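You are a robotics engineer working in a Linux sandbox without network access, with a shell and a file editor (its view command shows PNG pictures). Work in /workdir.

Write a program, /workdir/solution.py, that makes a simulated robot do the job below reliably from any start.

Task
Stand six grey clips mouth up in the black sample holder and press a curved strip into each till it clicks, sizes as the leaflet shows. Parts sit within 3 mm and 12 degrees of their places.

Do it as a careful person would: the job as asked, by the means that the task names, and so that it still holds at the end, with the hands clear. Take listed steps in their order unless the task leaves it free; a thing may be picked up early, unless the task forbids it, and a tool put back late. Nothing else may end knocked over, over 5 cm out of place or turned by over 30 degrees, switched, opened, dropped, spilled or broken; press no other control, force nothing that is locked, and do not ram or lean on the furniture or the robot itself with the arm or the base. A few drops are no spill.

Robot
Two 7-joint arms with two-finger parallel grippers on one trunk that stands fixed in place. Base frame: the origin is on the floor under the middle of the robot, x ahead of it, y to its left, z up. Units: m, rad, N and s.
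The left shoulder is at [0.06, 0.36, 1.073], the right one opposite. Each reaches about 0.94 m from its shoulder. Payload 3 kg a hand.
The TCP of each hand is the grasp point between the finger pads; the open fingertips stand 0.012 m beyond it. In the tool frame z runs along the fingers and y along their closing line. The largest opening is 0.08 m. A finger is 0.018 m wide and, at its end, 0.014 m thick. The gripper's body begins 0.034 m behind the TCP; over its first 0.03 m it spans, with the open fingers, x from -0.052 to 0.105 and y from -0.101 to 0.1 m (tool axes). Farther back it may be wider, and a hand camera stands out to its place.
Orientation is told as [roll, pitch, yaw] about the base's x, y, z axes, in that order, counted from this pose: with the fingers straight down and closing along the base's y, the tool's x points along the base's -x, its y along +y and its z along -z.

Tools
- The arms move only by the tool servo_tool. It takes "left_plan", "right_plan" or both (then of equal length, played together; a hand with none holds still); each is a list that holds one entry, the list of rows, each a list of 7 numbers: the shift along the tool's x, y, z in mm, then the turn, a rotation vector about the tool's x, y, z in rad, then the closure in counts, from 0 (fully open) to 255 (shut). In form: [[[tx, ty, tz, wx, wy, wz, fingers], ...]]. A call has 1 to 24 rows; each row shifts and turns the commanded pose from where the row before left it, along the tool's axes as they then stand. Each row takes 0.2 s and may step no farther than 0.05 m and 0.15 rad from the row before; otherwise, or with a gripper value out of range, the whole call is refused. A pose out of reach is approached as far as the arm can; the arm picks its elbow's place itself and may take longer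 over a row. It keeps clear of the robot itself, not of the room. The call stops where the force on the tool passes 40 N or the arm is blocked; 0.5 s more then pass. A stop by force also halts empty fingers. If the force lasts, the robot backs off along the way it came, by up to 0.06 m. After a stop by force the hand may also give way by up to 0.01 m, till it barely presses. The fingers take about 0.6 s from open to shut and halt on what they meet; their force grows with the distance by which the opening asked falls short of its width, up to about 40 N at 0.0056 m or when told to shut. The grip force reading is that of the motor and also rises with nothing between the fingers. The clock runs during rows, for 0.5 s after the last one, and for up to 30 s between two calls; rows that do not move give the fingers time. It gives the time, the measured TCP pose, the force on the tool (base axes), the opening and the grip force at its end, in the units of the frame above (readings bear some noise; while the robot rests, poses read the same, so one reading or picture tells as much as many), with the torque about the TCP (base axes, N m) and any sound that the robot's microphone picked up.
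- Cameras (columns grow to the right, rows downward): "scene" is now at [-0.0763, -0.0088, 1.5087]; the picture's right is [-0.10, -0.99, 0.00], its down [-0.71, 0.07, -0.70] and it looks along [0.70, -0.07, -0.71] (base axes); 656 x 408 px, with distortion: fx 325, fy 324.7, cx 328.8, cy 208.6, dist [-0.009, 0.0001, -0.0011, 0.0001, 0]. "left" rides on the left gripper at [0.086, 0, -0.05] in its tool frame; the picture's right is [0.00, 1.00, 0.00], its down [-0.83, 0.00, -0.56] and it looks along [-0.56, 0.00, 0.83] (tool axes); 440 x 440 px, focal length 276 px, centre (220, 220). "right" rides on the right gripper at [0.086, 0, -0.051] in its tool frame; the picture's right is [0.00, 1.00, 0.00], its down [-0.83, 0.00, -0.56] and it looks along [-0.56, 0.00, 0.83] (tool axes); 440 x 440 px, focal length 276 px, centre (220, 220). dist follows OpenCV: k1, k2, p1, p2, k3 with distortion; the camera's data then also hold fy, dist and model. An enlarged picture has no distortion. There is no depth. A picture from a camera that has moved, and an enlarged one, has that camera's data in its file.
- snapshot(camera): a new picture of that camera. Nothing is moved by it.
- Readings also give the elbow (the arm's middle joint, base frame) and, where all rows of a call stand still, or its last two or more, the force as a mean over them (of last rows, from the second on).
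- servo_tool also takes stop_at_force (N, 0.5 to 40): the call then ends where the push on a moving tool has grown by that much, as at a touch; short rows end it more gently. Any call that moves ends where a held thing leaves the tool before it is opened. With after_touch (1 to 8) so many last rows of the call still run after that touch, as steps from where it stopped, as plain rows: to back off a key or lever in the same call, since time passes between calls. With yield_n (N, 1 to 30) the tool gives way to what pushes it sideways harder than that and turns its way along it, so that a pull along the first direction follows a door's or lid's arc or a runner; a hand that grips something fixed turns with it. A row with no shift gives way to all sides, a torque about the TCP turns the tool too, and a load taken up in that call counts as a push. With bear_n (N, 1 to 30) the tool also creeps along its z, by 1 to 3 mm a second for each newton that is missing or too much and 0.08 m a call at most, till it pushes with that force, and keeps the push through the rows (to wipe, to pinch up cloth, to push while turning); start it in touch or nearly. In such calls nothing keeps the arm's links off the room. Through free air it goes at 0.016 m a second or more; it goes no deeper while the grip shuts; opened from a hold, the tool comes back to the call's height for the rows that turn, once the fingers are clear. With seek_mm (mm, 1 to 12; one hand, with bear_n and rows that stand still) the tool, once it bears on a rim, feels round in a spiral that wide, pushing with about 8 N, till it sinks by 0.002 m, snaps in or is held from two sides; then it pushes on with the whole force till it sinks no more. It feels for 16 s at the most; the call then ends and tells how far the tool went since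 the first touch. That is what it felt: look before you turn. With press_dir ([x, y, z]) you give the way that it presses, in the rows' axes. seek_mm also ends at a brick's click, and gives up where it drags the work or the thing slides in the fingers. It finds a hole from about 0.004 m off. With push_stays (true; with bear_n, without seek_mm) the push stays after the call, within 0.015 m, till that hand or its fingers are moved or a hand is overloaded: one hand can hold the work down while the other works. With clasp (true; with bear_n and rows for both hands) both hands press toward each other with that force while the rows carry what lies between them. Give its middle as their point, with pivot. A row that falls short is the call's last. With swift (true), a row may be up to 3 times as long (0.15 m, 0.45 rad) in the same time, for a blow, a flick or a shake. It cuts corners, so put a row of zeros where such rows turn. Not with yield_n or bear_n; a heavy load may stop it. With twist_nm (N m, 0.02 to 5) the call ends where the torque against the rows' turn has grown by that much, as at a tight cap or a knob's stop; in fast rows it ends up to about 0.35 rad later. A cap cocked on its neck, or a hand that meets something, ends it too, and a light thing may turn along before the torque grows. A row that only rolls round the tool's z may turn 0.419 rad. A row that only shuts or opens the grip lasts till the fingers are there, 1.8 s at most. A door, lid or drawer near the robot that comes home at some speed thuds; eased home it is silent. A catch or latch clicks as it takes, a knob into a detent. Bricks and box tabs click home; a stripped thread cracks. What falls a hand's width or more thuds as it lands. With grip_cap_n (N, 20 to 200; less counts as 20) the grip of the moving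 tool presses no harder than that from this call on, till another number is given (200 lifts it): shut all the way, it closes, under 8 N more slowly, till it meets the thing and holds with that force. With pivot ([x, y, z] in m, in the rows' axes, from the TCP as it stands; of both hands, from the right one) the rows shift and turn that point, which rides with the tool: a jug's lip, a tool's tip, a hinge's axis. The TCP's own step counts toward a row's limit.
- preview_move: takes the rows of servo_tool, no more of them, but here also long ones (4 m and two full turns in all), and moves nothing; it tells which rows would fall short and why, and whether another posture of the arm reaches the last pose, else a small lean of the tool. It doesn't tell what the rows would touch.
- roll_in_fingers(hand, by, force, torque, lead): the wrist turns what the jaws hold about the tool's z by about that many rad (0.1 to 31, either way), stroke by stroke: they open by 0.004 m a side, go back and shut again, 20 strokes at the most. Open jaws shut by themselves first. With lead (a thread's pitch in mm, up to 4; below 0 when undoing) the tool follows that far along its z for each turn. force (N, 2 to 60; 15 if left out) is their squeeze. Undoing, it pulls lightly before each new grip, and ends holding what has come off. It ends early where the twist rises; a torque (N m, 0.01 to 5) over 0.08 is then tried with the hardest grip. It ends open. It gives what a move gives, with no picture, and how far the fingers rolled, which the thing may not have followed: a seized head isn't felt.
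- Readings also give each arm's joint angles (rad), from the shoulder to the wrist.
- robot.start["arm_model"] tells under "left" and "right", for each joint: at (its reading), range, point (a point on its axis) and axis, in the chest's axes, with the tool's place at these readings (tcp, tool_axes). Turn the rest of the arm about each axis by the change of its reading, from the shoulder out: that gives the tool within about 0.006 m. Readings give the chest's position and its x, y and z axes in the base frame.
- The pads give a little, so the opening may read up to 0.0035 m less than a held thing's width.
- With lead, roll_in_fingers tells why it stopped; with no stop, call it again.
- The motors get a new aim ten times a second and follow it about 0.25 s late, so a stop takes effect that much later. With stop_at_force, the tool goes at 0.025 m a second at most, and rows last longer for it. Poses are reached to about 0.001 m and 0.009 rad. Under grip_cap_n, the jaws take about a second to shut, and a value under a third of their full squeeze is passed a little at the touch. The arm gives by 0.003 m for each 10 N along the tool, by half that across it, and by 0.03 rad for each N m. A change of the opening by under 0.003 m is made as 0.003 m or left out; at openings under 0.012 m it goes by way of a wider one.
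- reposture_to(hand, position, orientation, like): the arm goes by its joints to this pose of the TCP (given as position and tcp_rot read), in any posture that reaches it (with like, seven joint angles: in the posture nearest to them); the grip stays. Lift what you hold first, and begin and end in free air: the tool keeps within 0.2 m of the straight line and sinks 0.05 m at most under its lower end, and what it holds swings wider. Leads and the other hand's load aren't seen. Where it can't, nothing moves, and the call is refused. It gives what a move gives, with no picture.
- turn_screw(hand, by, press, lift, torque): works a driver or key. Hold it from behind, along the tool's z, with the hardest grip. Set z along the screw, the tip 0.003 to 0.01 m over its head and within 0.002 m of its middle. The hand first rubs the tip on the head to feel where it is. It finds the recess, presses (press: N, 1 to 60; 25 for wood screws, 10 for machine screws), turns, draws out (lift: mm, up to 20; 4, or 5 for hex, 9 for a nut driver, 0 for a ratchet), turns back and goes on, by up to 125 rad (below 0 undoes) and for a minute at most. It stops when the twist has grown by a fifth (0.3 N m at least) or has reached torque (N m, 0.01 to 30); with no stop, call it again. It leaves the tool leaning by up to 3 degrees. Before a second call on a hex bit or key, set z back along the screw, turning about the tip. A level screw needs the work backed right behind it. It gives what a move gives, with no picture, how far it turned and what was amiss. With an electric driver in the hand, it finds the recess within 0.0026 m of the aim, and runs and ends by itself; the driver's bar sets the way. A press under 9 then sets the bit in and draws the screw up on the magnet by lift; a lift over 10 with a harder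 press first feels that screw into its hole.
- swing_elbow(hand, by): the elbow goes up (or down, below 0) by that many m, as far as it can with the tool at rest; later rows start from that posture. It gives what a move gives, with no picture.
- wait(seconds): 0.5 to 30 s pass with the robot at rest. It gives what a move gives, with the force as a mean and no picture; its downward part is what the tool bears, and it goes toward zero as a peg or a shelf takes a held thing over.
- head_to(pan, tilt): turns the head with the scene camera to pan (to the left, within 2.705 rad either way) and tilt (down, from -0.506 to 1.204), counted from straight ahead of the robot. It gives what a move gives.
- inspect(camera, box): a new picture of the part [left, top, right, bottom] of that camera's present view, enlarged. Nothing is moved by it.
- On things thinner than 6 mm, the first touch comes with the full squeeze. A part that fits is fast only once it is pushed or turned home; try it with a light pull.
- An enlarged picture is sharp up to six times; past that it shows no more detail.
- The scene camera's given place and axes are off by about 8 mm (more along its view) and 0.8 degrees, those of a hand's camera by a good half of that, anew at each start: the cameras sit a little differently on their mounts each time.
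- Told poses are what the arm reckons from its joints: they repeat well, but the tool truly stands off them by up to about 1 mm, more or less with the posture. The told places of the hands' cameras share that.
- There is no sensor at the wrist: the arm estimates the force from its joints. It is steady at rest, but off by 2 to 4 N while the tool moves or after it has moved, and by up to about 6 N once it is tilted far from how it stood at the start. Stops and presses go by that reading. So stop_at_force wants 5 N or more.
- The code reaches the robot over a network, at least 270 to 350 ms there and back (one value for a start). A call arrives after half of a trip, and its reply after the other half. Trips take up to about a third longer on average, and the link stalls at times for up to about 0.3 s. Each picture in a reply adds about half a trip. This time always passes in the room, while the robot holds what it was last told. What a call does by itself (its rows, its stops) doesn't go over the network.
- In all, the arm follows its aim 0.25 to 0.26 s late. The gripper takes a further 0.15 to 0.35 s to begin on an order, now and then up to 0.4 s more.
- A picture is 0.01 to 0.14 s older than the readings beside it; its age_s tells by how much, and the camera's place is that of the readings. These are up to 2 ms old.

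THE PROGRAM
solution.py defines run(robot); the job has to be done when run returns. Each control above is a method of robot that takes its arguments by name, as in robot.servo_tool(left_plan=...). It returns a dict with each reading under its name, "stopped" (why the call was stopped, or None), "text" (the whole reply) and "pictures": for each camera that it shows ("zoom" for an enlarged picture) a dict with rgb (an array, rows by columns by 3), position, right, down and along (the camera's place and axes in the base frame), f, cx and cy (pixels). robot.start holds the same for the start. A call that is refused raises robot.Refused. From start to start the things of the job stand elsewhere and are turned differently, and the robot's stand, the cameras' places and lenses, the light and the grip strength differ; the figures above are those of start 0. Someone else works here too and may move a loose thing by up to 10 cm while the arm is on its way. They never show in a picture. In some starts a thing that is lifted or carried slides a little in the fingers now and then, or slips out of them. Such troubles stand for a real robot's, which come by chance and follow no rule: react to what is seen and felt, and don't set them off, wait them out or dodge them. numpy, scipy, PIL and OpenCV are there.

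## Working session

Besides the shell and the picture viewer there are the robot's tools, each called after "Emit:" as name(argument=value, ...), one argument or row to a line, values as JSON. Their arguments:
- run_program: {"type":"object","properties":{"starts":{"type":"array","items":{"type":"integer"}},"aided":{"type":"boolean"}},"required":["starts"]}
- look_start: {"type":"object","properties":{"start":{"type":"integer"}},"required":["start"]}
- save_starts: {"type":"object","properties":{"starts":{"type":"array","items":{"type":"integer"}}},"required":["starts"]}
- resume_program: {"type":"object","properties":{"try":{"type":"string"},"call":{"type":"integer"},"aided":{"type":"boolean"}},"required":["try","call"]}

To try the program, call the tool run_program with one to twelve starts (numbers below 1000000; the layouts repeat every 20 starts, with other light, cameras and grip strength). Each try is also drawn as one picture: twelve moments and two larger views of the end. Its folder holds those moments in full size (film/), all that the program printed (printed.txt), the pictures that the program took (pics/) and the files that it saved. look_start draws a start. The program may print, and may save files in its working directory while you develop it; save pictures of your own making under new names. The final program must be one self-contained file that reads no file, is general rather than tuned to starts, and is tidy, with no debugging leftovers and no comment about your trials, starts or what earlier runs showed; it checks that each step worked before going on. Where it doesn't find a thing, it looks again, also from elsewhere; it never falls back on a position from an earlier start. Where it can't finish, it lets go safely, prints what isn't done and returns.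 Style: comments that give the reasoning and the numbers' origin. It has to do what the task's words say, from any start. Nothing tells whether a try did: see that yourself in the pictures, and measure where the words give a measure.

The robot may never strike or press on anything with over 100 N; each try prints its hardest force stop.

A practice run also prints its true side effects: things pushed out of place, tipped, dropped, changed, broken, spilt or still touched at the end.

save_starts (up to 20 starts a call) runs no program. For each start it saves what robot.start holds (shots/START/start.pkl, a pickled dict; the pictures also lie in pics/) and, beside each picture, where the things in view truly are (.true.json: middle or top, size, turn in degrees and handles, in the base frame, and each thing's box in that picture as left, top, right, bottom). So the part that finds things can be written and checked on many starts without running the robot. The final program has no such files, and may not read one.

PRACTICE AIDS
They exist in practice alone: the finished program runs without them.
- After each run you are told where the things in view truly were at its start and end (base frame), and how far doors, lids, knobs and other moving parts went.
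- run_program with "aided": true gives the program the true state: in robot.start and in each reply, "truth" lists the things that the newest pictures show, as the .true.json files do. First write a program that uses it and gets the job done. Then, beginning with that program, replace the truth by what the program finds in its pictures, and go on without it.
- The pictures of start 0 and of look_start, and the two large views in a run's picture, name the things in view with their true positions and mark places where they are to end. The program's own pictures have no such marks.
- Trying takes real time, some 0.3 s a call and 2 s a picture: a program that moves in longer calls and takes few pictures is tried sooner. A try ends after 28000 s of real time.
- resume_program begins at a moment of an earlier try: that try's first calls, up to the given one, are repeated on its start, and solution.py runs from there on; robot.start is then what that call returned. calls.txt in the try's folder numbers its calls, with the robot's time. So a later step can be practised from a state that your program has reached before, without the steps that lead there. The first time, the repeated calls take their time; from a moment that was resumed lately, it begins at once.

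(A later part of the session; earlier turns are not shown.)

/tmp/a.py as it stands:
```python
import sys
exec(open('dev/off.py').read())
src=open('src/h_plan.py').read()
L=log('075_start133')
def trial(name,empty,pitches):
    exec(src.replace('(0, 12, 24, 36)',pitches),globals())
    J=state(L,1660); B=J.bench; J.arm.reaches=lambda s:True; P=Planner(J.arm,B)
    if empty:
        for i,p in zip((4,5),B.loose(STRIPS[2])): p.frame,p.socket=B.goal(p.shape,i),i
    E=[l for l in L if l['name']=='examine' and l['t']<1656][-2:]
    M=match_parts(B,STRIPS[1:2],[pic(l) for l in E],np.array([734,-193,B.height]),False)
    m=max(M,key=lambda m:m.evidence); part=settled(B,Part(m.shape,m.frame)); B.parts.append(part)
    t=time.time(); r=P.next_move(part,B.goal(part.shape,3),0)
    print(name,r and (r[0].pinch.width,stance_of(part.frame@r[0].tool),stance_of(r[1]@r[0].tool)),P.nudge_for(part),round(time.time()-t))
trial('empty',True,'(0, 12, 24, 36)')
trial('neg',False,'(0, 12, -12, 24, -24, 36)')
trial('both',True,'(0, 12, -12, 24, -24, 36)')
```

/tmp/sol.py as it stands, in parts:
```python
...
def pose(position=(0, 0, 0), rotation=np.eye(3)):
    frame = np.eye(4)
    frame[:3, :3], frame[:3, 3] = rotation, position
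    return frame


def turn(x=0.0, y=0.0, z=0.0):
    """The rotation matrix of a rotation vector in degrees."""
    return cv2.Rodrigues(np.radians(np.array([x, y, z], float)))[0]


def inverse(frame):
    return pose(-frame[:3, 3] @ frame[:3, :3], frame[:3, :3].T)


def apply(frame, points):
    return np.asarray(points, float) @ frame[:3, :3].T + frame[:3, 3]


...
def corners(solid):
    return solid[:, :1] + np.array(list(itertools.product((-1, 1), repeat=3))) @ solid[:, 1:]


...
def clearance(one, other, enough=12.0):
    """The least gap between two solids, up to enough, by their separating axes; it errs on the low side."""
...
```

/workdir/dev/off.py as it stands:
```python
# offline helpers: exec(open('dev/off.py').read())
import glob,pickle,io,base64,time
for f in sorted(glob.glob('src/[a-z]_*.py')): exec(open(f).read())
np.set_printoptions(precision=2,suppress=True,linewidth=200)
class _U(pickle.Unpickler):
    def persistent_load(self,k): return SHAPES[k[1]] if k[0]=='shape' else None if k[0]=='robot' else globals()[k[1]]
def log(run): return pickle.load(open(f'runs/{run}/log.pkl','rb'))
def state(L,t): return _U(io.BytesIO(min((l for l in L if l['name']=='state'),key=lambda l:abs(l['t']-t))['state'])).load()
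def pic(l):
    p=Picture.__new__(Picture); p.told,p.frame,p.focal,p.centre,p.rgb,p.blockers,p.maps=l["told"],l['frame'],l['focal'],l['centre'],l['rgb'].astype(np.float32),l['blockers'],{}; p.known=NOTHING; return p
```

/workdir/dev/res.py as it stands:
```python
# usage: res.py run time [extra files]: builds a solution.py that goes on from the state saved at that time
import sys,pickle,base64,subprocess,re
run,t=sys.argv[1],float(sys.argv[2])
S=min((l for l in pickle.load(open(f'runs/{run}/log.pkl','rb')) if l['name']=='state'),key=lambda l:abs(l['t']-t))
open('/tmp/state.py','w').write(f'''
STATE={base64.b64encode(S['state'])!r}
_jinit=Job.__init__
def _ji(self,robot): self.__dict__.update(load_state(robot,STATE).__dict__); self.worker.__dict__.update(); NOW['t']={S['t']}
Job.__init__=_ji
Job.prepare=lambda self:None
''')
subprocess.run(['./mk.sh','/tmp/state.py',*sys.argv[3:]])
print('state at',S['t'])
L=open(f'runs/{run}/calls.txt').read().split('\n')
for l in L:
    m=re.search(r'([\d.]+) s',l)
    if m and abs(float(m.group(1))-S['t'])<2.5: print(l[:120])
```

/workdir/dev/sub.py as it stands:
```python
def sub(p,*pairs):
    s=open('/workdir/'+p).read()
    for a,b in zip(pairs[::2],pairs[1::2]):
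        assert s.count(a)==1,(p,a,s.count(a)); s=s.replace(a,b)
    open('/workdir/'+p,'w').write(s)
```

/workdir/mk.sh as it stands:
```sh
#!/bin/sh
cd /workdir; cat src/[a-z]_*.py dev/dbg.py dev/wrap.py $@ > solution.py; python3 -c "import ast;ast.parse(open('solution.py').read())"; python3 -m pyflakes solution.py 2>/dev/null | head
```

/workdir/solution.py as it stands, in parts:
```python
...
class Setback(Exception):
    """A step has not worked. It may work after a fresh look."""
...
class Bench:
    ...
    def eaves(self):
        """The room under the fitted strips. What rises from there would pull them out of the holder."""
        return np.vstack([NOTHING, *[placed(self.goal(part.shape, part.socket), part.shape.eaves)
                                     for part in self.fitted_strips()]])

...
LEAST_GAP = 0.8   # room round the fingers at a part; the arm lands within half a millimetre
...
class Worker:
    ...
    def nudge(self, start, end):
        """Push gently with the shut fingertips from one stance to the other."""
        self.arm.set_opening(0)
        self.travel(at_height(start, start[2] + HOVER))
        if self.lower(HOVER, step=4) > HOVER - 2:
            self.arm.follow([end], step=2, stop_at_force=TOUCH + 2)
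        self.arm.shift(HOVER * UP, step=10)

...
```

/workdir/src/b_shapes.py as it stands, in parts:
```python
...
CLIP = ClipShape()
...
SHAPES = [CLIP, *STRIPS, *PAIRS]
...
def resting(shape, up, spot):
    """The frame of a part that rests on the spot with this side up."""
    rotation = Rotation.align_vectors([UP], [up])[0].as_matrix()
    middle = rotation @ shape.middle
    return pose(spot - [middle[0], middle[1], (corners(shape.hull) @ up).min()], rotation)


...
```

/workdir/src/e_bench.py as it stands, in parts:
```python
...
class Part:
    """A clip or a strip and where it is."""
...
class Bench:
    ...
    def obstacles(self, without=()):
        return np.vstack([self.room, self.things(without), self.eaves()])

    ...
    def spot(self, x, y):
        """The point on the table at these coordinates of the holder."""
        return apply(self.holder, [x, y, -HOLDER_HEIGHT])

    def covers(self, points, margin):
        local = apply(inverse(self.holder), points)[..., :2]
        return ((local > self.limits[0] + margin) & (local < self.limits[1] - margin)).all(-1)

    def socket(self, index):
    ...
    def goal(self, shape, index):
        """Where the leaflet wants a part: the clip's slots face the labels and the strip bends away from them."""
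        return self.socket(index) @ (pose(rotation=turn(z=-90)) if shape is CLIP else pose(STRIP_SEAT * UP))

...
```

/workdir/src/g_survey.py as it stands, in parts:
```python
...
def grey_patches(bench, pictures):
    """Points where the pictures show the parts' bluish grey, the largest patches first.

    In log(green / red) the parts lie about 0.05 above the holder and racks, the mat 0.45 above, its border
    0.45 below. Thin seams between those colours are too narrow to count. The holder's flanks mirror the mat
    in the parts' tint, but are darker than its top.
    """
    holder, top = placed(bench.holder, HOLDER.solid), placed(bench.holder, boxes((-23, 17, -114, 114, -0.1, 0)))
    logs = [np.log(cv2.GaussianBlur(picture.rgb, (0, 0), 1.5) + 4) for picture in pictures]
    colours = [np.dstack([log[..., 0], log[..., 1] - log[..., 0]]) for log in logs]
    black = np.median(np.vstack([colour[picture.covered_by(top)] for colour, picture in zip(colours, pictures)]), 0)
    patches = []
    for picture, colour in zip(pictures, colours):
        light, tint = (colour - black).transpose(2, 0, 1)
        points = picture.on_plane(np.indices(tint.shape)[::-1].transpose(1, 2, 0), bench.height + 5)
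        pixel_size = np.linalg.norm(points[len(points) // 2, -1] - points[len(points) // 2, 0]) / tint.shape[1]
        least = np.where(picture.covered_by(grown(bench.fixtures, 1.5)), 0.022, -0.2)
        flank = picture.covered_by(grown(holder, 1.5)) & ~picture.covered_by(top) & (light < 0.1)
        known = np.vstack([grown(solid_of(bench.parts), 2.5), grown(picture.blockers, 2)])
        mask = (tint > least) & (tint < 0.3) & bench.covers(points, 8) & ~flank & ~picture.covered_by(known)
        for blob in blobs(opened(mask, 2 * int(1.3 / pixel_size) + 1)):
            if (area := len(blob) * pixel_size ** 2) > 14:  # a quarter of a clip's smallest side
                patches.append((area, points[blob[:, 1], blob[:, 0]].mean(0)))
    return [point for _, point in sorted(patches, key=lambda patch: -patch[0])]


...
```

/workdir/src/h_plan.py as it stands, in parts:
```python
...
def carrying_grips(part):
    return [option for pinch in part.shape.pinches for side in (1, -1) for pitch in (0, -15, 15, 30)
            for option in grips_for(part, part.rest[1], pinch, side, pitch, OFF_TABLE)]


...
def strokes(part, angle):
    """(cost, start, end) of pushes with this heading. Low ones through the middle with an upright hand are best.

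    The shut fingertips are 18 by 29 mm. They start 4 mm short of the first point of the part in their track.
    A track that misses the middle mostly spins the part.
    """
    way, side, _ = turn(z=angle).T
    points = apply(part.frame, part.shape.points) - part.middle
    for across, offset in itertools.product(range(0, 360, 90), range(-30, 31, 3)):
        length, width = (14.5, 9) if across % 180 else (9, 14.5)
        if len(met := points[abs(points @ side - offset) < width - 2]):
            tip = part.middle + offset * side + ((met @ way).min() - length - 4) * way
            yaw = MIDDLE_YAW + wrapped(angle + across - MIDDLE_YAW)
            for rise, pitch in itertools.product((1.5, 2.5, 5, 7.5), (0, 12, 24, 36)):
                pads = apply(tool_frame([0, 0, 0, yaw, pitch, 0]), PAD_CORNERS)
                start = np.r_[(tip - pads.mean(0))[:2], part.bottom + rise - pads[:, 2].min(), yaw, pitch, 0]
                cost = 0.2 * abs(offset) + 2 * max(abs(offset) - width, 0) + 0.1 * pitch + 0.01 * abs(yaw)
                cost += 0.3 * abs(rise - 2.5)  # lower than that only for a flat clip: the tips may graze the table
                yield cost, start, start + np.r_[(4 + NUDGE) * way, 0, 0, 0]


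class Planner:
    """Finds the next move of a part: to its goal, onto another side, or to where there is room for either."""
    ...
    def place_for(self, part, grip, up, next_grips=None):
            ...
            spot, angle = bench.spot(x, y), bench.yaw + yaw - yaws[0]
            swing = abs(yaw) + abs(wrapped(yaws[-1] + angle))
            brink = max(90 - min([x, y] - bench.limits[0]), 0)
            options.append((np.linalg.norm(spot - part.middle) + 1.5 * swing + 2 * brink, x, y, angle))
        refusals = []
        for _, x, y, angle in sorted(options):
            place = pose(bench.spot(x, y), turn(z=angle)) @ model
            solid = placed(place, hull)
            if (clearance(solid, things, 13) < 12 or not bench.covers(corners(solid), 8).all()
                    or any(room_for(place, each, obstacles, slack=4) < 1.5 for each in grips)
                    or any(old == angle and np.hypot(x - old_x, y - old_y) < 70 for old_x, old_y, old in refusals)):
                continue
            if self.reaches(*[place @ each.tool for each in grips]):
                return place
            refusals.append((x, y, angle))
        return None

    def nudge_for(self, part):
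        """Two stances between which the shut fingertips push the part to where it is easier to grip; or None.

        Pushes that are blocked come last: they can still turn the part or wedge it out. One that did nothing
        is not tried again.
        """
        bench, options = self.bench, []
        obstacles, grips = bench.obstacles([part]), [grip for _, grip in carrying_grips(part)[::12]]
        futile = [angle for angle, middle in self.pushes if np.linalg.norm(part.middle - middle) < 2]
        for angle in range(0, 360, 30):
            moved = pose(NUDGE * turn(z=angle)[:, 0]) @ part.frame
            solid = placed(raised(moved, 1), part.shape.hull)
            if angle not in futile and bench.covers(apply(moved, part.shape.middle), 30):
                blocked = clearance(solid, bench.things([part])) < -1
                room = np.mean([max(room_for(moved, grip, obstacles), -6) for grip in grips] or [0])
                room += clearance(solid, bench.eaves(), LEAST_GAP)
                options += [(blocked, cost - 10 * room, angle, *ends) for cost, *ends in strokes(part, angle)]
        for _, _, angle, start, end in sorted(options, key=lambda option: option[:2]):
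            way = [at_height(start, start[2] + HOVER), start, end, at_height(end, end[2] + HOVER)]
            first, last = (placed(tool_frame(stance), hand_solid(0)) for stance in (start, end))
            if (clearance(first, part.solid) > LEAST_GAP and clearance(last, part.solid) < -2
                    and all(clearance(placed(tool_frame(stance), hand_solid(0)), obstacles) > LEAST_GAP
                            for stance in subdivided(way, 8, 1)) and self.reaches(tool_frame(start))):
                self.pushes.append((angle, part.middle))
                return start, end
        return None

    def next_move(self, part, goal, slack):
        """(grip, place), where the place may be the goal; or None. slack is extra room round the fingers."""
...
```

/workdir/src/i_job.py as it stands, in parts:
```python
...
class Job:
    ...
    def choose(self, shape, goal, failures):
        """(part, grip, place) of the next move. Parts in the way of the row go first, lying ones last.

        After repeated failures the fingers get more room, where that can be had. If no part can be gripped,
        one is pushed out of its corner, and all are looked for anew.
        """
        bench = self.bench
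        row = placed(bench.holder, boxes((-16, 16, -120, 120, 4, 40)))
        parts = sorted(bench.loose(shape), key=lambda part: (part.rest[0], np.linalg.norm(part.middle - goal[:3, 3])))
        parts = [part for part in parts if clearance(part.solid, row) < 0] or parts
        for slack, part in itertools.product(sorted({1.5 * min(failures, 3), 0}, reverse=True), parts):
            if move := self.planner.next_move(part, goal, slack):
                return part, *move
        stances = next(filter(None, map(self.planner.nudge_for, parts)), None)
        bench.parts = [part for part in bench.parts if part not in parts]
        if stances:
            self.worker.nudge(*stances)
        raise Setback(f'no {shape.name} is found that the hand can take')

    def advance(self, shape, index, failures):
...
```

```bash
cd /workdir/dev; cat > /tmp/e.py <<'E'
from sub import sub
sub('src/e_bench.py',
'''    def covers(self, points, margin):
        local = apply(inverse(self.holder), points)[..., :2]
        return ((local > self.limits[0] + margin) & (local < self.limits[1] - margin)).all(-1)
''','''    def inset(self, points):
        """How far the points are inside the table's limits."""
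        local = apply(inverse(self.holder), points)[..., :2]
        return np.minimum(local - self.limits[0], self.limits[1] - local).min(-1)
''')
sub('src/g_survey.py','bench.covers(points, 8)','(bench.inset(points) > 8)')
sub('src/h_plan.py','not bench.covers(corners(solid), 8).all()','bench.inset(corners(solid)).min() < 8',
'''            if angle not in futile and bench.covers(apply(moved, part.shape.middle), 30):
''','''            if angle not in futile and bench.inset(apply(moved, part.shape.middle)) > least_inset:
''',
'''        futile = [angle''','''        least_inset = min(30, bench.inset(part.middle) - 1)  # near an edge or the leaflet it must get no nearer
        futile = [angle''',
'(0, 12, 24, 36)','(0, 12, -12, 24, -24, 36)','0.1 * pitch','0.1 * abs(pitch)',
'for pitch in (0, -15, 15, 30)','for pitch in (0, -15, 15, -25, 30)')
E
PYTHONPATH=. python3 /tmp/e.py; cd ..; grep -n "covers" src/*.py dev/wrap.py dev/dbg.py dev/x_*.py | cut -c1-120; cat > dev/mc4.py <<'E'
# planner Monte Carlo: a part fallen between the strip rack and the leaflet
exec(open('dev/off.py').read())
import sys
L=log('075_start133'); T=[l['t'] for l in L if l['name']=='state']
rng=np.random.default_rng(int(sys.argv[2])); N=int(sys.argv[1]); tot=collections.Counter(); t0=time.time()
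for n in range(N):
    J=state(L,1660); B=J.bench; J.arm.reaches=lambda s:all(-115<x[3]<215 for x in s); P=Planner(J.arm,B)
    shape=SHAPES[rng.integers(4)]; part=Part(shape,None); B.parts.append(part)
    while True:
        k=rng.choice([3,4,1]) if shape is CLIP else rng.choice([0,1,2,1,2,3]); up=shape.rests[k][1]
        x,y,yaw=rng.uniform(110,137),rng.uniform(-130,130),rng.uniform(0,360)
        part.frame=pose(B.spot(x,y)+[0,0,0.01],turn(z=yaw))@resting(shape,up,np.zeros(3))
        if clearance(part.solid,B.obstacles([part]))>0: break
    t=time.time(); m=P.next_move(part,B.goal(shape,3),0)
    r='move' if m else 'nudge' if P.nudge_for(part) else 'NONE'
    tot[r]+=1
    print(r,shape.name,'rest',k,'%.0f %.0f'%(x,y),round(yaw),P.pushes and P.pushes[0][0],'%.0fs'%(time.time()-t),flush=True)
print(dict(tot))
E
sed -i "s/^trial('empty.*//; s/^trial('both.*//" /tmp/a.py; python3 /tmp/a.py;  (timeout 520 python3 dev/mc4.py 20 1 > /tmp/m1.txt 2>&1 &  timeout 520 python3 dev/mc4.py 20 2 > /tmp/m2.txt 2>&1; wait); cat /tmp/m1.txt /tmp/m2.txt | grep -v "^move"
```

```text
src/c_vision.py:19:    blockers is the solid that may stand in its view. A search passes over what the solid known cover
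src/d_arm.py:10:# The hand in tool axes, from the robot's data and from side views; 1.5 mm more covers its tilt error.
neg None (array([ 732.07, -154.89,  756.31,    0.  ,  -12.  ,    0.  ]), array([ 732.07, -172.89,  756.31,    0.  ,  -12.  ,    0.  ])) 15
nudge short strip rest 2 125 -58 58 90 12s
nudge short strip rest 3 124 -100 224 90 8s
nudge short strip rest 2 127 108 14 270 12s
nudge short strip rest 3 117 70 76 90 7s
nudge long strip rest 0 117 -111 93 90 25s
nudge long strip rest 2 116 -95 182 270 15s
nudge short strip rest 2 118 70 189 90 8s
nudge long strip rest 1 119 -124 297 270 13s
nudge long strip rest 0 113 120 271 270 21s
NONE long strip rest 1 115 -4 135 [] 22s
nudge short strip rest 1 123 -120 300 90 12s
NONE medium strip rest 1 114 -15 158 [] 19s
NONE medium strip rest 0 120 46 73 [] 18s
nudge long strip rest 1 127 16 313 270 19s
nudge long strip rest 0 118 120 95 270 27s
{'move': 5, 'nudge': 12, 'NONE': 3}
NONE long strip rest 1 122 44 152 [] 26s
nudge clip rest 1 123 50 39 90 31s
NONE short strip rest 2 127 -24 186 [] 23s
nudge long strip rest 0 119 6 78 270 24s
nudge medium strip rest 2 113 -125 300 270 16s
nudge medium strip rest 2 122 -3 223 270 16s
NONE clip rest 4 127 2 347 [] 7s
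nudge medium strip rest 1 118 -127 298 270 14s
nudge short strip rest 2 118 -103 1 270 8s
nudge medium strip rest 0 128 -77 93 90 15s
nudge long strip rest 3 117 -127 321 210 33s
nudge medium strip rest 1 115 -90 156 270 10s
NONE medium strip rest 0 122 32 93 [] 24s
nudge medium strip rest 1 123 -73 163 90 16s
nudge short strip rest 2 127 -123 31 90 10s
nudge clip rest 4 121 54 263 90 3s
{'NONE': 4, 'nudge': 12, 'move': 4}
```

```bash
cd /workdir/dev; cat > /tmp/e.py <<'E'
from sub import sub
sub('src/h_plan.py',
'''                room += clearance(solid, bench.eaves(), LEAST_GAP)
''','''                room += clearance(solid, bench.eaves(), LEAST_GAP)
                room += 0.05 * abs(apply(inverse(bench.holder), moved[:3, 3])[1])  # the lanes are open at their ends
''')
E
PYTHONPATH=. python3 /tmp/e.py; cd ..; python3 /tmp/a.py; cat src/[a-z]_*.py > solution.py; python3 dev/lint.py; awk 'length>120' solution.py; sed -n '/^def strokes/,/^class Planner/p;/def nudge_for/,/def next_move/p' src/h_plan.py
```

```text
neg None (array([ 732.07, -154.89,  756.31,    0.  ,  -12.  ,    0.  ]), array([ 732.07, -172.89,  756.31,    0.  ,  -12.  ,    0.  ])) 14
unused ['_', 'run']
undefined set()
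blank lines before ----||def pose(position=(0, 0, 0), rotat
blank lines before ----||def boxes(*spans):|    """The soli
1949 lines
def strokes(part, angle):
    """(cost, start, end) of pushes with this heading. Low ones through the middle with an upright hand are best.

    The shut fingertips are 18 by 29 mm. They start 4 mm short of the first point of the part in their track.
    A track that misses the middle mostly spins the part.
    """
    way, side, _ = turn(z=angle).T
    points = apply(part.frame, part.shape.points) - part.middle
    for across, offset in itertools.product(range(0, 360, 90), range(-30, 31, 3)):
        length, width = (14.5, 9) if across % 180 else (9, 14.5)
        if len(met := points[abs(points @ side - offset) < width - 2]):
            tip = part.middle + offset * side + ((met @ way).min() - length - 4) * way
            yaw = MIDDLE_YAW + wrapped(angle + across - MIDDLE_YAW)
            for rise, pitch in itertools.product((1.5, 2.5, 5, 7.5), (0, 12, -12, 24, -24, 36)):
                pads = apply(tool_frame([0, 0, 0, yaw, pitch, 0]), PAD_CORNERS)
                start = np.r_[(tip - pads.mean(0))[:2], part.bottom + rise - pads[:, 2].min(), yaw, pitch, 0]
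                cost = 0.2 * abs(offset) + 2 * max(abs(offset) - width, 0) + 0.1 * abs(pitch) + 0.01 * abs(yaw)
                cost += 0.3 * abs(rise - 2.5)  # lower than that only for a flat clip: the tips may graze the table
                yield cost, start, start + np.r_[(4 + NUDGE) * way, 0, 0, 0]


class Planner:
    def nudge_for(self, part):
        """Two stances between which the shut fingertips push the part to where it is easier to grip; or None.

        Pushes that are blocked come last: they can still turn the part or wedge it out. One that did nothing
        is not tried again.
        """
        bench, options = self.bench, []
        obstacles, grips = bench.obstacles([part]), [grip for _, grip in carrying_grips(part)[::12]]
        least_inset = min(30, bench.inset(part.middle) - 1)  # near an edge or the leaflet it must get no nearer
        futile = [angle for angle, middle in self.pushes if np.linalg.norm(part.middle - middle) < 2]
        for angle in range(0, 360, 30):
            moved = pose(NUDGE * turn(z=angle)[:, 0]) @ part.frame
            solid = placed(raised(moved, 1), part.shape.hull)
            if angle not in futile and bench.inset(apply(moved, part.shape.middle)) > least_inset:
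                blocked = clearance(solid, bench.things([part])) < -1
                room = np.mean([max(room_for(moved, grip, obstacles), -6) for grip in grips] or [0])
                room += clearance(solid, bench.eaves(), LEAST_GAP)
                room += 0.05 * abs(apply(inverse(bench.holder), moved[:3, 3])[1])  # the lanes are open at their ends
                options += [(blocked, cost - 10 * room, angle, *ends) for cost, *ends in strokes(part, angle)]
        for _, _, angle, start, end in sorted(options, key=lambda option: option[:2]):
            way = [at_height(start, start[2] + HOVER), start, end, at_height(end, end[2] + HOVER)]
            first, last = (placed(tool_frame(stance), hand_solid(0)) for stance in (start, end))
            if (clearance(first, part.solid) > LEAST_GAP and clearance(last, part.solid) < -2
                    and all(clearance(placed(tool_frame(stance), hand_solid(0)), obstacles) > LEAST_GAP
                            for stance in subdivided(way, 8, 1)) and self.reaches(tool_frame(start))):
                self.pushes.append((angle, part.middle))
                return start, end
        return None

    def next_move(self, part, goal, slack):
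```

```bash
cd /workdir; echo "MAX_SETBACKS,MAX_TIME=25,4000" > /tmp/d2.py; python3 dev/res.py 075_start133 1656 /tmp/d2.py
```

```text
state at 1655.8
1029 1655.8 s servo_tool
1030 1656.1 s inspect
```

Emit:
resume_program(
  try="075_start133",
  call=1030,
)

```text
start 133: the program ran to its end; ended at 2445 s after 497 calls; force stops 0; side effects: none; picture: runs/076_start133/film.png
truly, at the start (base frame, m): upright grey clip middle [0.646, -0.166, 0.747], turned -142.0 degrees; upright grey clip middle [0.612, -0.306, 0.747], turned -36.0 degrees; upright grey clip middle [0.716, 0.033, 0.747], turned -176.0 degrees; upright grey clip middle [0.522, 0.071, 0.747], turned -55.0 degrees; upright grey clip middle [0.683, 0.024, 0.747], turned -163.0 degrees; upright grey clip middle [0.556, -0.068, 0.747], turned -89.0 degrees; short sample strip middle [0.712, -0.154, 0.762], turned -90.0 degrees; short sample strip middle [0.712, -0.046, 0.762], turned -90.0 degrees; medium sample strip middle [0.717, -0.19, 0.765], turned -90.0 degrees; medium sample strip middle [0.717, -0.082, 0.765], turned -90.0 degrees; long sample strip middle [0.725, -0.01, 0.768], turned -90.0 degrees; long sample strip middle [0.725, -0.118, 0.768], turned -90.0 degrees; white sample box lid flap middle [0.495, 0.159, 0.741], turned to 0.0 degrees (shut 90.0, open 0.0); white sample box left lid wing middle [0.61, 0.252, 0.741], turned to 0.0 degrees (shut 90.0, open 0.0); white sample box lid middle [0.495, 0.255, 0.741], turned to 0.0 degrees (shut 90.0, open 0.0); yellow packet middle [0.7, 0.252, 0.75], turned -85.0 degrees
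truly, at the end (base frame, m): upright grey clip middle [0.611, -0.19, 0.755], turned -90.0 degrees; upright grey clip middle [0.611, -0.118, 0.755], turned -90.0 degrees; upright grey clip middle [0.611, -0.082, 0.755], turned -90.0 degrees; upright grey clip middle [0.611, -0.154, 0.755], turned -90.0 degrees; upright grey clip middle [0.61, -0.046, 0.755], turned -90.0 degrees; upright grey clip middle [0.61, -0.01, 0.755], turned -90.0 degrees; short sample strip middle [0.617, -0.01, 0.766], turned -90.0 degrees; short sample strip middle [0.616, -0.046, 0.766], turned -90.0 degrees; medium sample strip middle [0.625, -0.118, 0.768], turned -91.0 degrees; medium sample strip middle [0.625, -0.082, 0.768], turned -89.0 degrees; long sample strip middle [0.633, -0.19, 0.77], turned -90.0 degrees; long sample strip middle [0.633, -0.154, 0.77], turned -90.0 degrees; leaflet middle [0.846, -0.149, 0.873], turned -90.0 degrees; white sample box right side middle [0.369, 0.462, 0.741], turned to 0.0 degrees (shut 90.0, open 0.0); white sample box right back ear middle [0.37, 0.356, 0.741], turned to 0.0 degrees (shut 90.0, open 0.0); white sample box lid flap middle [0.495, 0.159, 0.741], turned to 0.0 degrees (shut 90.0, open 0.0)
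truly, parts that move: white sample box lid flap turns from 90 (shut) to 0 (open) degrees: 0 at the start, 0 to 0 on the way, 0 at the end; white sample box left lid wing turns from 90 (shut) to 0 (open) degrees: 0 at the start, 0 to 0 on the way, 0 at the end; white sample box lid turns from 90 (shut) to 0 (open) degrees: 0 at the start, 0 to 0 on the way, 0 at the end; white sample box right side turns from 90 (shut) to 0 (open) degrees: 0 at the start, 0 to 0 on the way, 0 at the end; white sample box right back ear turns from 90 (shut) to 0 (open) degrees: 0 at the start, 0 to 0 on the way, 0 at the end; white sample box back wall turns from 90 (shut) to 0 (open) degrees: -0 at the start, -0 to -0 on the way, -0 at the end; white sample box right lid wing turns from 90 (shut) to 0 (open) degrees: 0 at the start, 0 to 0 on the way, 0 at the end
Setback with the medium strip for place 4: no medium strip is found that the hand can take
Setback with the medium strip for place 4: no medium strip is found that the hand can take
Setback with the medium strip for place 4: no medium strip is found that the hand can take
Setback with the medium strip for place 4: no medium strip is found that the hand can take
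Setback with the medium strip for place 4: no medium strip is found that the hand can take
Setback with the medium strip for place 4: no medium strip is found that the hand can take
Setback with the medium strip for place 4: no medium strip is found that the hand can take
```

```bash
cd /workdir/dev; cat > /tmp/e.py <<'E'
from sub import sub
sub('src/i_job.py',
'''        if stances:
            self.worker.nudge(*stances)
        raise Setback(f'no {shape.name} is found that the hand can take')
''','''        if not stances:
            raise Setback(f'no {shape.name} is found that the hand can take')
        self.worker.nudge(*stances)
        raise Setback('there was no room to grip it, so it has been pushed aside')
''')
E
PYTHONPATH=. python3 /tmp/e.py; cd ..; cat src/[a-z]_*.py > solution.py; python3 dev/lint.py; cp solution.py old/final_077.py; rm -rf old/src_077; cp -r src old/src_077
```

```text
unused ['_', 'run']
undefined set()
blank lines before ----||def pose(position=(0, 0, 0), rotat
blank lines before ----||def boxes(*spans):|    """The soli
1950 lines
```

Emit:
run_program(
  starts=[138,139,140,141,142,143],
)

```text
start 138: the program ran to its end; ended at 748 s after 511 calls; force stops 1, the hardest at 40 N; side effects: none; picture: runs/077_start138/film.png
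truly, at the start (base frame, m): upright grey clip middle [0.575, -0.014, 0.755], turned -55.0 degrees; upright grey clip middle [0.59, -0.133, 0.742], turned 104.0 degrees; upright grey clip middle [0.617, -0.253, 0.747], turned 114.0 degrees; upright grey clip middle [0.498, -0.199, 0.747], turned -68.0 degrees; upright grey clip middle [0.463, -0.274, 0.747], turned 5.0 degrees; upright grey clip middle [0.542, -0.004, 0.755], turned 29.0 degrees; short sample strip middle [0.662, -0.154, 0.762], turned -90.0 degrees; short sample strip middle [0.662, -0.046, 0.762], turned -90.0 degrees; medium sample strip middle [0.667, -0.19, 0.765], turned -90.0 degrees; medium sample strip middle [0.667, -0.082, 0.765], turned -90.0 degrees; long sample strip middle [0.675, -0.01, 0.768], turned -90.0 degrees; long sample strip middle [0.675, -0.118, 0.768], turned -90.0 degrees; yellow packet middle [0.65, 0.252, 0.75], turned -85.0 degrees; white sample box left lid wing middle [0.56, 0.252, 0.741], turned to 0.0 degrees (shut 90.0, open 0.0); orange packet middle [0.65, 0.34, 0.75], turned -94.0 degrees; leaflet middle [0.791, 0.42, 0.873], turned -90.0 degrees
truly, at the end (base frame, m): upright grey clip middle [0.56, -0.01, 0.755], turned -90.0 degrees; upright grey clip middle [0.561, -0.19, 0.755], turned -90.0 degrees; upright grey clip middle [0.561, -0.118, 0.755], turned -90.0 degrees; upright grey clip middle [0.561, -0.082, 0.755], turned -90.0 degrees; upright grey clip middle [0.561, -0.154, 0.755], turned -90.0 degrees; upright grey clip middle [0.56, -0.046, 0.755], turned -90.0 degrees; short sample strip middle [0.567, -0.046, 0.766], turned -90.0 degrees; short sample strip middle [0.567, -0.01, 0.766], turned -90.0 degrees; medium sample strip middle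 [0.575, -0.118, 0.768], turned -90.0 degrees; medium sample strip middle [0.575, -0.082, 0.768], turned -89.0 degrees; long sample strip middle [0.583, -0.19, 0.77], turned -90.0 degrees; long sample strip middle [0.583, -0.154, 0.77], turned -91.0 degrees; leaflet middle [0.794, -0.13, 0.873], turned -90.0 degrees; white sample box lid flap middle [0.445, 0.159, 0.741], turned to 0.0 degrees (shut 90.0, open 0.0); white sample box middle [0.445, 0.462, 0.741], turned -180.0 degrees; white sample box back wall middle [0.445, 0.356, 0.741], turned to -0.0 degrees (shut 90.0, open 0.0)
truly, parts that move: white sample box left lid wing turns from 90 (shut) to 0 (open) degrees: 0 at the start, 0 to 0 on the way, 0 at the end; white sample box back wall turns from 90 (shut) to 0 (open) degrees: -0 at the start, -0 to -0 on the way, -0 at the end; white sample box right side turns from 90 (shut) to 0 (open) degrees: 0 at the start, 0 to 0 on the way, 0 at the end; white sample box right back ear turns from 90 (shut) to 0 (open) degrees: 0 at the start, 0 to 0 on the way, 0 at the end; white sample box lid flap turns from 90 (shut) to 0 (open) degrees: 0 at the start, 0 to 0 on the way, 0 at the end; white sample box lid turns from 90 (shut) to 0 (open) degrees: 0 at the start, 0 to 0 on the way, 0 at the end

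start 139: the program ran to its end; ended at 754 s after 533 calls; force stops 0; side effects: none; picture: runs/077_start139/film.png
truly, at the start (base frame, m): upright grey clip middle [0.612, -0.224, 0.75], turned -42.0 degrees; upright grey clip middle [0.622, -0.323, 0.747], turned -67.0 degrees; upright grey clip middle [0.651, -0.01, 0.747], turned -139.0 degrees; upright grey clip middle [0.577, 0.068, 0.747], turned 28.0 degrees; upright grey clip middle [0.57, -0.21, 0.742], turned 94.0 degrees; upright grey clip middle [0.525, -0.251, 0.747], turned -60.0 degrees; short sample strip middle [0.712, -0.154, 0.762], turned -90.0 degrees; short sample strip middle [0.712, -0.046, 0.762], turned -90.0 degrees; medium sample strip middle [0.717, -0.19, 0.765], turned -90.0 degrees; medium sample strip middle [0.717, -0.082, 0.765], turned -90.0 degrees; long sample strip middle [0.725, -0.01, 0.768], turned -90.0 degrees; long sample strip middle [0.725, -0.118, 0.768], turned -90.0 degrees; white sample box lid flap middle [0.495, 0.16, 0.741], turned to 0.0 degrees (shut 90.0, open 0.0); white sample box lid middle [0.495, 0.256, 0.741], turned to 0.0 degrees (shut 90.0, open 0.0); ink pad middle [0.41, -0.598, 0.828], turned -180.0 degrees; white sample box right lid wing middle [0.379, 0.252, 0.741], turned to 0.0 degrees (shut 90.0, open 0.0)
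truly, at the end (base frame, m): upright grey clip middle [0.611, -0.19, 0.755], turned -90.0 degrees; upright grey clip middle [0.611, -0.117, 0.755], turned -90.0 degrees; upright grey clip middle [0.61, -0.009, 0.755], turned -90.0 degrees; upright grey clip middle [0.61, -0.045, 0.755], turned -90.0 degrees; upright grey clip middle [0.611, -0.154, 0.755], turned -90.0 degrees; upright grey clip middle [0.61, -0.081, 0.755], turned -90.0 degrees; short sample strip middle [0.617, -0.045, 0.766], turned -90.0 degrees; short sample strip middle [0.617, -0.009, 0.766], turned -90.0 degrees; medium sample strip middle [0.625, -0.117, 0.768], turned -89.0 degrees; medium sample strip middle [0.622, -0.081, 0.77], turned -90.0 degrees; long sample strip middle [0.633, -0.19, 0.77], turned -90.0 degrees; long sample strip middle [0.633, -0.154, 0.77], turned -90.0 degrees; leaflet middle [0.844, -0.13, 0.873], turned -90.0 degrees; white sample box right side middle [0.369, 0.462, 0.741], turned to 0.0 degrees (shut 90.0, open 0.0); white sample box right back ear middle [0.369, 0.357, 0.741], turned to 0.0 degrees (shut 90.0, open 0.0); white sample box lid flap middle [0.495, 0.16, 0.741], turned to 0.0 degrees (shut 90.0, open 0.0)
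truly, parts that move: white sample box lid flap turns from 90 (shut) to 0 (open) degrees: 0 at the start, 0 to 0 on the way, 0 at the end; white sample box lid turns from 90 (shut) to 0 (open) degrees: 0 at the start, 0 to 0 on the way, 0 at the end; white sample box right lid wing turns from 90 (shut) to 0 (open) degrees: 0 at the start, 0 to 0 on the way, 0 at the end; white sample box right side turns from 90 (shut) to 0 (open) degrees: 0 at the start, 0 to 0 on the way, 0 at the end; white sample box right back ear turns from 90 (shut) to 0 (open) degrees: 0 at the start, 0 to 0 on the way, 0 at the end; white sample box back wall turns from 90 (shut) to 0 (open) degrees: -0 at the start, -0 to -0 on the way, -0 at the end; white sample box left lid wing turns from 90 (shut) to 0 (open) degrees: 0 at the start, 0 to 0 on the way, 0 at the end

start 140: the program ran to its end; ended at 690 s after 493 calls; force stops 0; side effects: none; picture: runs/077_start140/film.png
truly, at the start (base frame, m): upright grey clip middle [0.615, -0.061, 0.747], turned -35.0 degrees; upright grey clip middle [0.779, -0.183, 0.747], turned 175.0 degrees; upright grey clip middle [0.77, -0.329, 0.747], turned 154.0 degrees; upright grey clip middle [0.723, -0.235, 0.755], turned 146.0 degrees; upright grey clip middle [0.599, -0.03, 0.747], turned -23.0 degrees; upright grey clip middle [0.577, -0.065, 0.747], turned 138.0 degrees; short sample strip middle [0.812, -0.254, 0.762], turned -90.0 degrees; short sample strip middle [0.812, -0.146, 0.762], turned -90.0 degrees; medium sample strip middle [0.817, -0.29, 0.765], turned -90.0 degrees; medium sample strip middle [0.817, -0.182, 0.765], turned -90.0 degrees; long sample strip middle [0.825, -0.11, 0.768],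 turned -90.0 degrees; long sample strip middle [0.825, -0.218, 0.768], turned -90.0 degrees; white sample box right lid wing middle [0.479, 0.153, 0.741], turned to 0.0 degrees (shut 90.0, open 0.0); white sample box lid flap middle [0.595, 0.06, 0.741], turned to 0.0 degrees (shut 90.0, open 0.0); white sample box lid middle [0.595, 0.156, 0.741], turned to 0.0 degrees (shut 90.0, open 0.0); white sample box right back ear middle [0.469, 0.257, 0.741], turned to 0.0 degrees (shut 90.0, open 0.0)
truly, at the end (base frame, m): upright grey clip middle [0.71, -0.181, 0.755], turned -90.0 degrees; upright grey clip middle [0.71, -0.146, 0.755], turned -90.0 degrees; upright grey clip middle [0.711, -0.218, 0.755], turned -90.0 degrees; upright grey clip middle [0.71, -0.11, 0.755], turned -90.0 degrees; upright grey clip middle [0.711, -0.289, 0.755], turned -90.0 degrees; upright grey clip middle [0.711, -0.254, 0.755], turned -90.0 degrees; short sample strip middle [0.717, -0.146, 0.766], turned -90.0 degrees; short sample strip middle [0.717, -0.109, 0.766], turned -90.0 degrees; medium sample strip middle [0.725, -0.218, 0.768], turned -90.0 degrees; medium sample strip middle [0.722, -0.181, 0.77], turned -90.0 degrees; long sample strip middle [0.733, -0.289, 0.77], turned -90.0 degrees; long sample strip middle [0.733, -0.254, 0.77], turned -90.0 degrees; leaflet middle [0.944, -0.23, 0.873], turned -90.0 degrees; white sample box right front ear middle [0.469, 0.469, 0.741], turned to -0.0 degrees (shut 90.0, open 0.0); white sample box right side middle [0.469, 0.362, 0.741], turned to 0.0 degrees (shut 90.0, open 0.0); white sample box right back ear middle [0.469, 0.257, 0.741], turned to 0.0 degrees (shut 90.0, open 0.0)
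truly, parts that move: white sample box right lid wing turns from 90 (shut) to 0 (open) degrees: 0 at the start, 0 to 0 on the way, 0 at the end; white sample box lid flap turns from 90 (shut) to 0 (open) degrees: 0 at the start, 0 to 0 on the way, 0 at the end; white sample box lid turns from 90 (shut) to 0 (open) degrees: 0 at the start, 0 to 0 on the way, 0 at the end; white sample box right back ear turns from 90 (shut) to 0 (open) degrees: 0 at the start, 0 to 0 on the way, 0 at the end; white sample box right front ear turns from 90 (shut) to 0 (open) degrees: -0 at the start, -0 to -0 on the way, -0 at the end; white sample box right side turns from 90 (shut) to 0 (open) degrees: 0 at the start, 0 to 0 on the way, 0 at the end; white sample box front wall turns from 90 (shut) to 0 (open) degrees: -0 at the start, -0 to -0 on the way, -0 at the end; white sample box left lid wing turns from 90 (shut) to 0 (open) degrees: 0 at the start, 0 to 0 on the way, 0 at the end

start 141: the program ran to its end; ended at 699 s after 496 calls; force stops 0; side effects: none; picture: runs/077_start141/film.png
truly, at the start (base frame, m): upright grey clip middle [0.608, -0.306, 0.747], turned 47.0 degrees; upright grey clip middle [0.682, -0.133, 0.747], turned 25.0 degrees; upright grey clip middle [0.481, -0.199, 0.747], turned 143.0 degrees; upright grey clip middle [0.667, -0.252, 0.747], turned -56.0 degrees; upright grey clip middle [0.68, 0.046, 0.747], turned -153.0 degrees; upright grey clip middle [0.548, -0.111, 0.747], turned -151.0 degrees; short sample strip middle [0.712, -0.154, 0.762], turned -90.0 degrees; short sample strip middle [0.712, -0.046, 0.762], turned -90.0 degrees; medium sample strip middle [0.717, -0.19, 0.765], turned -90.0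 degrees; medium sample strip middle [0.717, -0.082, 0.765], turned -90.0 degrees; long sample strip middle [0.725, -0.01, 0.768], turned -90.0 degrees; long sample strip middle [0.725, -0.118, 0.768], turned -90.0 degrees; ink pad middle [0.41, -0.598, 0.828], turned -180.0 degrees; white sample box lid flap middle [0.495, 0.16, 0.741], turned to 0.0 degrees (shut 90.0, open 0.0); white sample box lid middle [0.495, 0.256, 0.741], turned to 0.0 degrees (shut 90.0, open 0.0); white sample box left lid wing middle [0.61, 0.253, 0.741], turned to 0.0 degrees (shut 90.0, open 0.0)
truly, at the end (base frame, m): upright grey clip middle [0.611, -0.189, 0.755], turned -90.0 degrees; upright grey clip middle [0.611, -0.081, 0.755], turned -90.0 degrees; upright grey clip middle [0.611, -0.153, 0.755], turned -90.0 degrees; upright grey clip middle [0.611, -0.118, 0.755], turned -90.0 degrees; upright grey clip middle [0.61, -0.01, 0.755], turned -90.0 degrees; upright grey clip middle [0.61, -0.045, 0.755], turned -90.0 degrees; short sample strip middle [0.617, -0.045, 0.766], turned -90.0 degrees; short sample strip middle [0.617, -0.01, 0.766], turned -90.0 degrees; medium sample strip middle [0.625, -0.118, 0.768], turned -90.0 degrees; medium sample strip middle [0.625, -0.081, 0.768], turned -91.0 degrees; long sample strip middle [0.633, -0.189, 0.77], turned -90.0 degrees; long sample strip middle [0.633, -0.153, 0.77], turned -90.0 degrees; leaflet middle [0.844, -0.13, 0.873], turned -90.0 degrees; white sample box lid flap middle [0.495, 0.16, 0.741], turned to 0.0 degrees (shut 90.0, open 0.0); white sample box right side middle [0.369, 0.462, 0.741], turned to 0.0 degrees (shut 90.0, open 0.0); white sample box right back ear middle [0.369, 0.357, 0.741], turned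 to 0.0 degrees (shut 90.0, open 0.0)
truly, parts that move: white sample box lid flap turns from 90 (shut) to 0 (open) degrees: 0 at the start, 0 to 0 on the way, 0 at the end; white sample box lid turns from 90 (shut) to 0 (open) degrees: 0 at the start, 0 to 0 on the way, 0 at the end; white sample box left lid wing turns from 90 (shut) to 0 (open) degrees: 0 at the start, 0 to 0 on the way, 0 at the end; white sample box right side turns from 90 (shut) to 0 (open) degrees: 0 at the start, 0 to 0 on the way, 0 at the end; white sample box right back ear turns from 90 (shut) to 0 (open) degrees: 0 at the start, 0 to 0 on the way, 0 at the end; white sample box back wall turns from 90 (shut) to 0 (open) degrees: -0 at the start, -0 to -0 on the way, -0 at the end

start 142: the program ran to its end; ended at 745 s after 535 calls; force stops 0; side effects: none; picture: runs/077_start142/film.png
truly, at the start (base frame, m): upright grey clip middle [0.579, 0.019, 0.747], turned 180.0 degrees; upright grey clip middle [0.575, -0.317, 0.747], turned -142.0 degrees; upright grey clip middle [0.711, -0.371, 0.747], turned 24.0 degrees; upright grey clip middle [0.691, -0.057, 0.742], turned -90.0 degrees; upright grey clip middle [0.691, -0.139, 0.742], turned 74.0 degrees; upright grey clip middle [0.714, -0.16, 0.747], turned 38.0 degrees; short sample strip middle [0.762, -0.204, 0.762], turned -90.0 degrees; short sample strip middle [0.762, -0.096, 0.762], turned -90.0 degrees; medium sample strip middle [0.767, -0.24, 0.765], turned -90.0 degrees; medium sample strip middle [0.767, -0.132, 0.765], turned -90.0 degrees; long sample strip middle [0.775, -0.06, 0.768], turned -90.0 degrees; long sample strip middle [0.775, -0.168, 0.768], turned -90.0 degrees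; white sample box lid middle [0.545, 0.206, 0.741], turned to 0.0 degrees (shut 90.0, open 0.0); white sample box lid flap middle [0.545, 0.11, 0.741], turned to 0.0 degrees (shut 90.0, open 0.0); white sample box right lid wing middle [0.429, 0.203, 0.741], turned to 0.0 degrees (shut 90.0, open 0.0); white sample box back wall middle [0.545, 0.306, 0.741], turned to -0.0 degrees (shut 90.0, open 0.0)
truly, at the end (base frame, m): upright grey clip middle [0.66, -0.059, 0.755], turned -90.0 degrees; upright grey clip middle [0.66, -0.131, 0.755], turned -90.0 degrees; upright grey clip middle [0.661, -0.167, 0.755], turned -90.0 degrees; upright grey clip middle [0.661, -0.239, 0.755], turned -90.0 degrees; upright grey clip middle [0.661, -0.204, 0.755], turned -90.0 degrees; upright grey clip middle [0.66, -0.095, 0.755], turned -90.0 degrees; short sample strip middle [0.666, -0.095, 0.766], turned -90.0 degrees; short sample strip middle [0.667, -0.059, 0.766], turned -90.0 degrees; medium sample strip middle [0.675, -0.167, 0.768], turned -90.0 degrees; medium sample strip middle [0.672, -0.131, 0.77], turned -90.0 degrees; long sample strip middle [0.683, -0.239, 0.77], turned -89.0 degrees; long sample strip middle [0.683, -0.204, 0.77], turned -90.0 degrees; leaflet middle [0.899, -0.182, 0.873], turned -90.0 degrees; white sample box right side middle [0.419, 0.412, 0.741], turned to 0.0 degrees (shut 90.0, open 0.0); white sample box lid flap middle [0.545, 0.11, 0.741], turned to 0.0 degrees (shut 90.0, open 0.0); white sample box right front ear middle [0.419, 0.519, 0.741], turned to -0.0 degrees (shut 90.0, open 0.0)
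truly, parts that move: white sample box lid turns from 90 (shut) to 0 (open) degrees: 0 at the start, 0 to 0 on the way, 0 at the end; white sample box lid flap turns from 90 (shut) to 0 (open) degrees: 0 at the start, 0 to 0 on the way, 0 at the end; white sample box right lid wing turns from 90 (shut) to 0 (open) degrees: 0 at the start, 0 to 0 on the way, 0 at the end; white sample box back wall turns from 90 (shut) to 0 (open) degrees: -0 at the start, -0 to -0 on the way, -0 at the end; white sample box right side turns from 90 (shut) to 0 (open) degrees: 0 at the start, 0 to 0 on the way, 0 at the end; white sample box right front ear turns from 90 (shut) to 0 (open) degrees: -0 at the start, -0 to -0 on the way, -0 at the end; white sample box right back ear turns from 90 (shut) to 0 (open) degrees: 0 at the start, 0 to 0 on the way, 0 at the end; white sample box left lid wing turns from 90 (shut) to 0 (open) degrees: 0 at the start, 0 to 0 on the way, 0 at the end

start 143: the program ran to its end; ended at 641 s after 466 calls; force stops 0; side effects: none; picture: runs/077_start143/film.png
truly, at the start (base frame, m): upright grey clip middle [0.76, -0.111, 0.747], turned 128.0 degrees; upright grey clip middle [0.742, 0.03, 0.747], turned 104.0 degrees; upright grey clip middle [0.588, -0.142, 0.747], turned -149.0 degrees; upright grey clip middle [0.637, 0.043, 0.747], turned -107.0 degrees; upright grey clip middle [0.664, -0.252, 0.747], turned -57.0 degrees; upright grey clip middle [0.8, -0.24, 0.747], turned 100.0 degrees; short sample strip middle [0.812, -0.154, 0.762], turned -90.0 degrees; short sample strip middle [0.812, -0.046, 0.762], turned -90.0 degrees; medium sample strip middle [0.817, -0.19, 0.765], turned -90.0 degrees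; medium sample strip middle [0.817, -0.082, 0.765], turned -90.0 degrees; long sample strip middle [0.825, -0.01, 0.768], turned -90.0 degrees; long sample strip middle [0.825, -0.118, 0.768], turned -90.0 degrees; white sample box lid flap middle [0.595, 0.16, 0.741], turned to 0.0 degrees (shut 90.0, open 0.0); white sample box lid middle [0.595, 0.256, 0.741], turned to 0.0 degrees (shut 90.0, open 0.0); white sample box left lid wing middle [0.71, 0.253, 0.741], turned to 0.0 degrees (shut 90.0, open 0.0); white sample box right lid wing middle [0.479, 0.253, 0.741], turned to 0.0 degrees (shut 90.0, open 0.0)
truly, at the end (base frame, m): upright grey clip middle [0.71, -0.045, 0.755], turned -90.0 degrees; upright grey clip middle [0.71, -0.009, 0.755], turned -90.0 degrees; upright grey clip middle [0.711, -0.081, 0.755], turned -90.0 degrees; upright grey clip middle [0.711, -0.189, 0.755], turned -90.0 degrees; upright grey clip middle [0.711, -0.117, 0.755], turned -90.0 degrees; upright grey clip middle [0.711, -0.153, 0.755], turned -90.0 degrees; short sample strip middle [0.716, -0.045, 0.766], turned -90.0 degrees; short sample strip middle [0.717, -0.009, 0.766], turned -90.0 degrees; medium sample strip middle [0.725, -0.117, 0.768], turned -90.0 degrees; medium sample strip middle [0.725, -0.081, 0.768], turned -90.0 degrees; long sample strip middle [0.733, -0.189, 0.77], turned -90.0 degrees; long sample strip middle [0.733, -0.154, 0.77], turned -91.0 degrees; leaflet middle [0.944, -0.13, 0.873], turned -90.0 degrees; white sample box lid flap middle [0.595, 0.16, 0.741], turned to 0.0 degrees (shut 90.0, open 0.0); white sample box right side middle [0.469, 0.462, 0.741], turned to 0.0 degrees (shut 90.0, open 0.0); white sample box right back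 ear middle [0.469, 0.357, 0.741], turned to 0.0 degrees (shut 90.0, open 0.0)
truly, parts that move: white sample box lid flap turns from 90 (shut) to 0 (open) degrees: 0 at the start, 0 to 0 on the way, 0 at the end; white sample box lid turns from 90 (shut) to 0 (open) degrees: 0 at the start, 0 to 0 on the way, 0 at the end; white sample box left lid wing turns from 90 (shut) to 0 (open) degrees: 0 at the start, 0 to 0 on the way, 0 at the end; white sample box right lid wing turns from 90 (shut) to 0 (open) degrees: 0 at the start, 0 to 0 on the way, 0 at the end; white sample box right side turns from 90 (shut) to 0 (open) degrees: 0 at the start, 0 to 0 on the way, 0 at the end; white sample box right back ear turns from 90 (shut) to 0 (open) degrees: 0 at the start, 0 to 0 on the way, 0 at the end; white sample box right front ear turns from 90 (shut) to 0 (open) degrees: -0 at the start, -0 to -0 on the way, -0 at the end
```

```bash
cd /workdir; cmp solution.py old/final_077.py && echo same; python3 dev/lint.py; wc -l solution.py; ls runs | tail -8
```

```text
same
unused ['run', '_']
undefined set()
blank lines before ----||def pose(position=(0, 0, 0), rotat
blank lines before ----||def boxes(*spans):|    """The soli
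1950 lines
1949 solution.py
075_start137
076_start133
077_start138
077_start139
077_start140
077_start141
077_start142
077_start143
```

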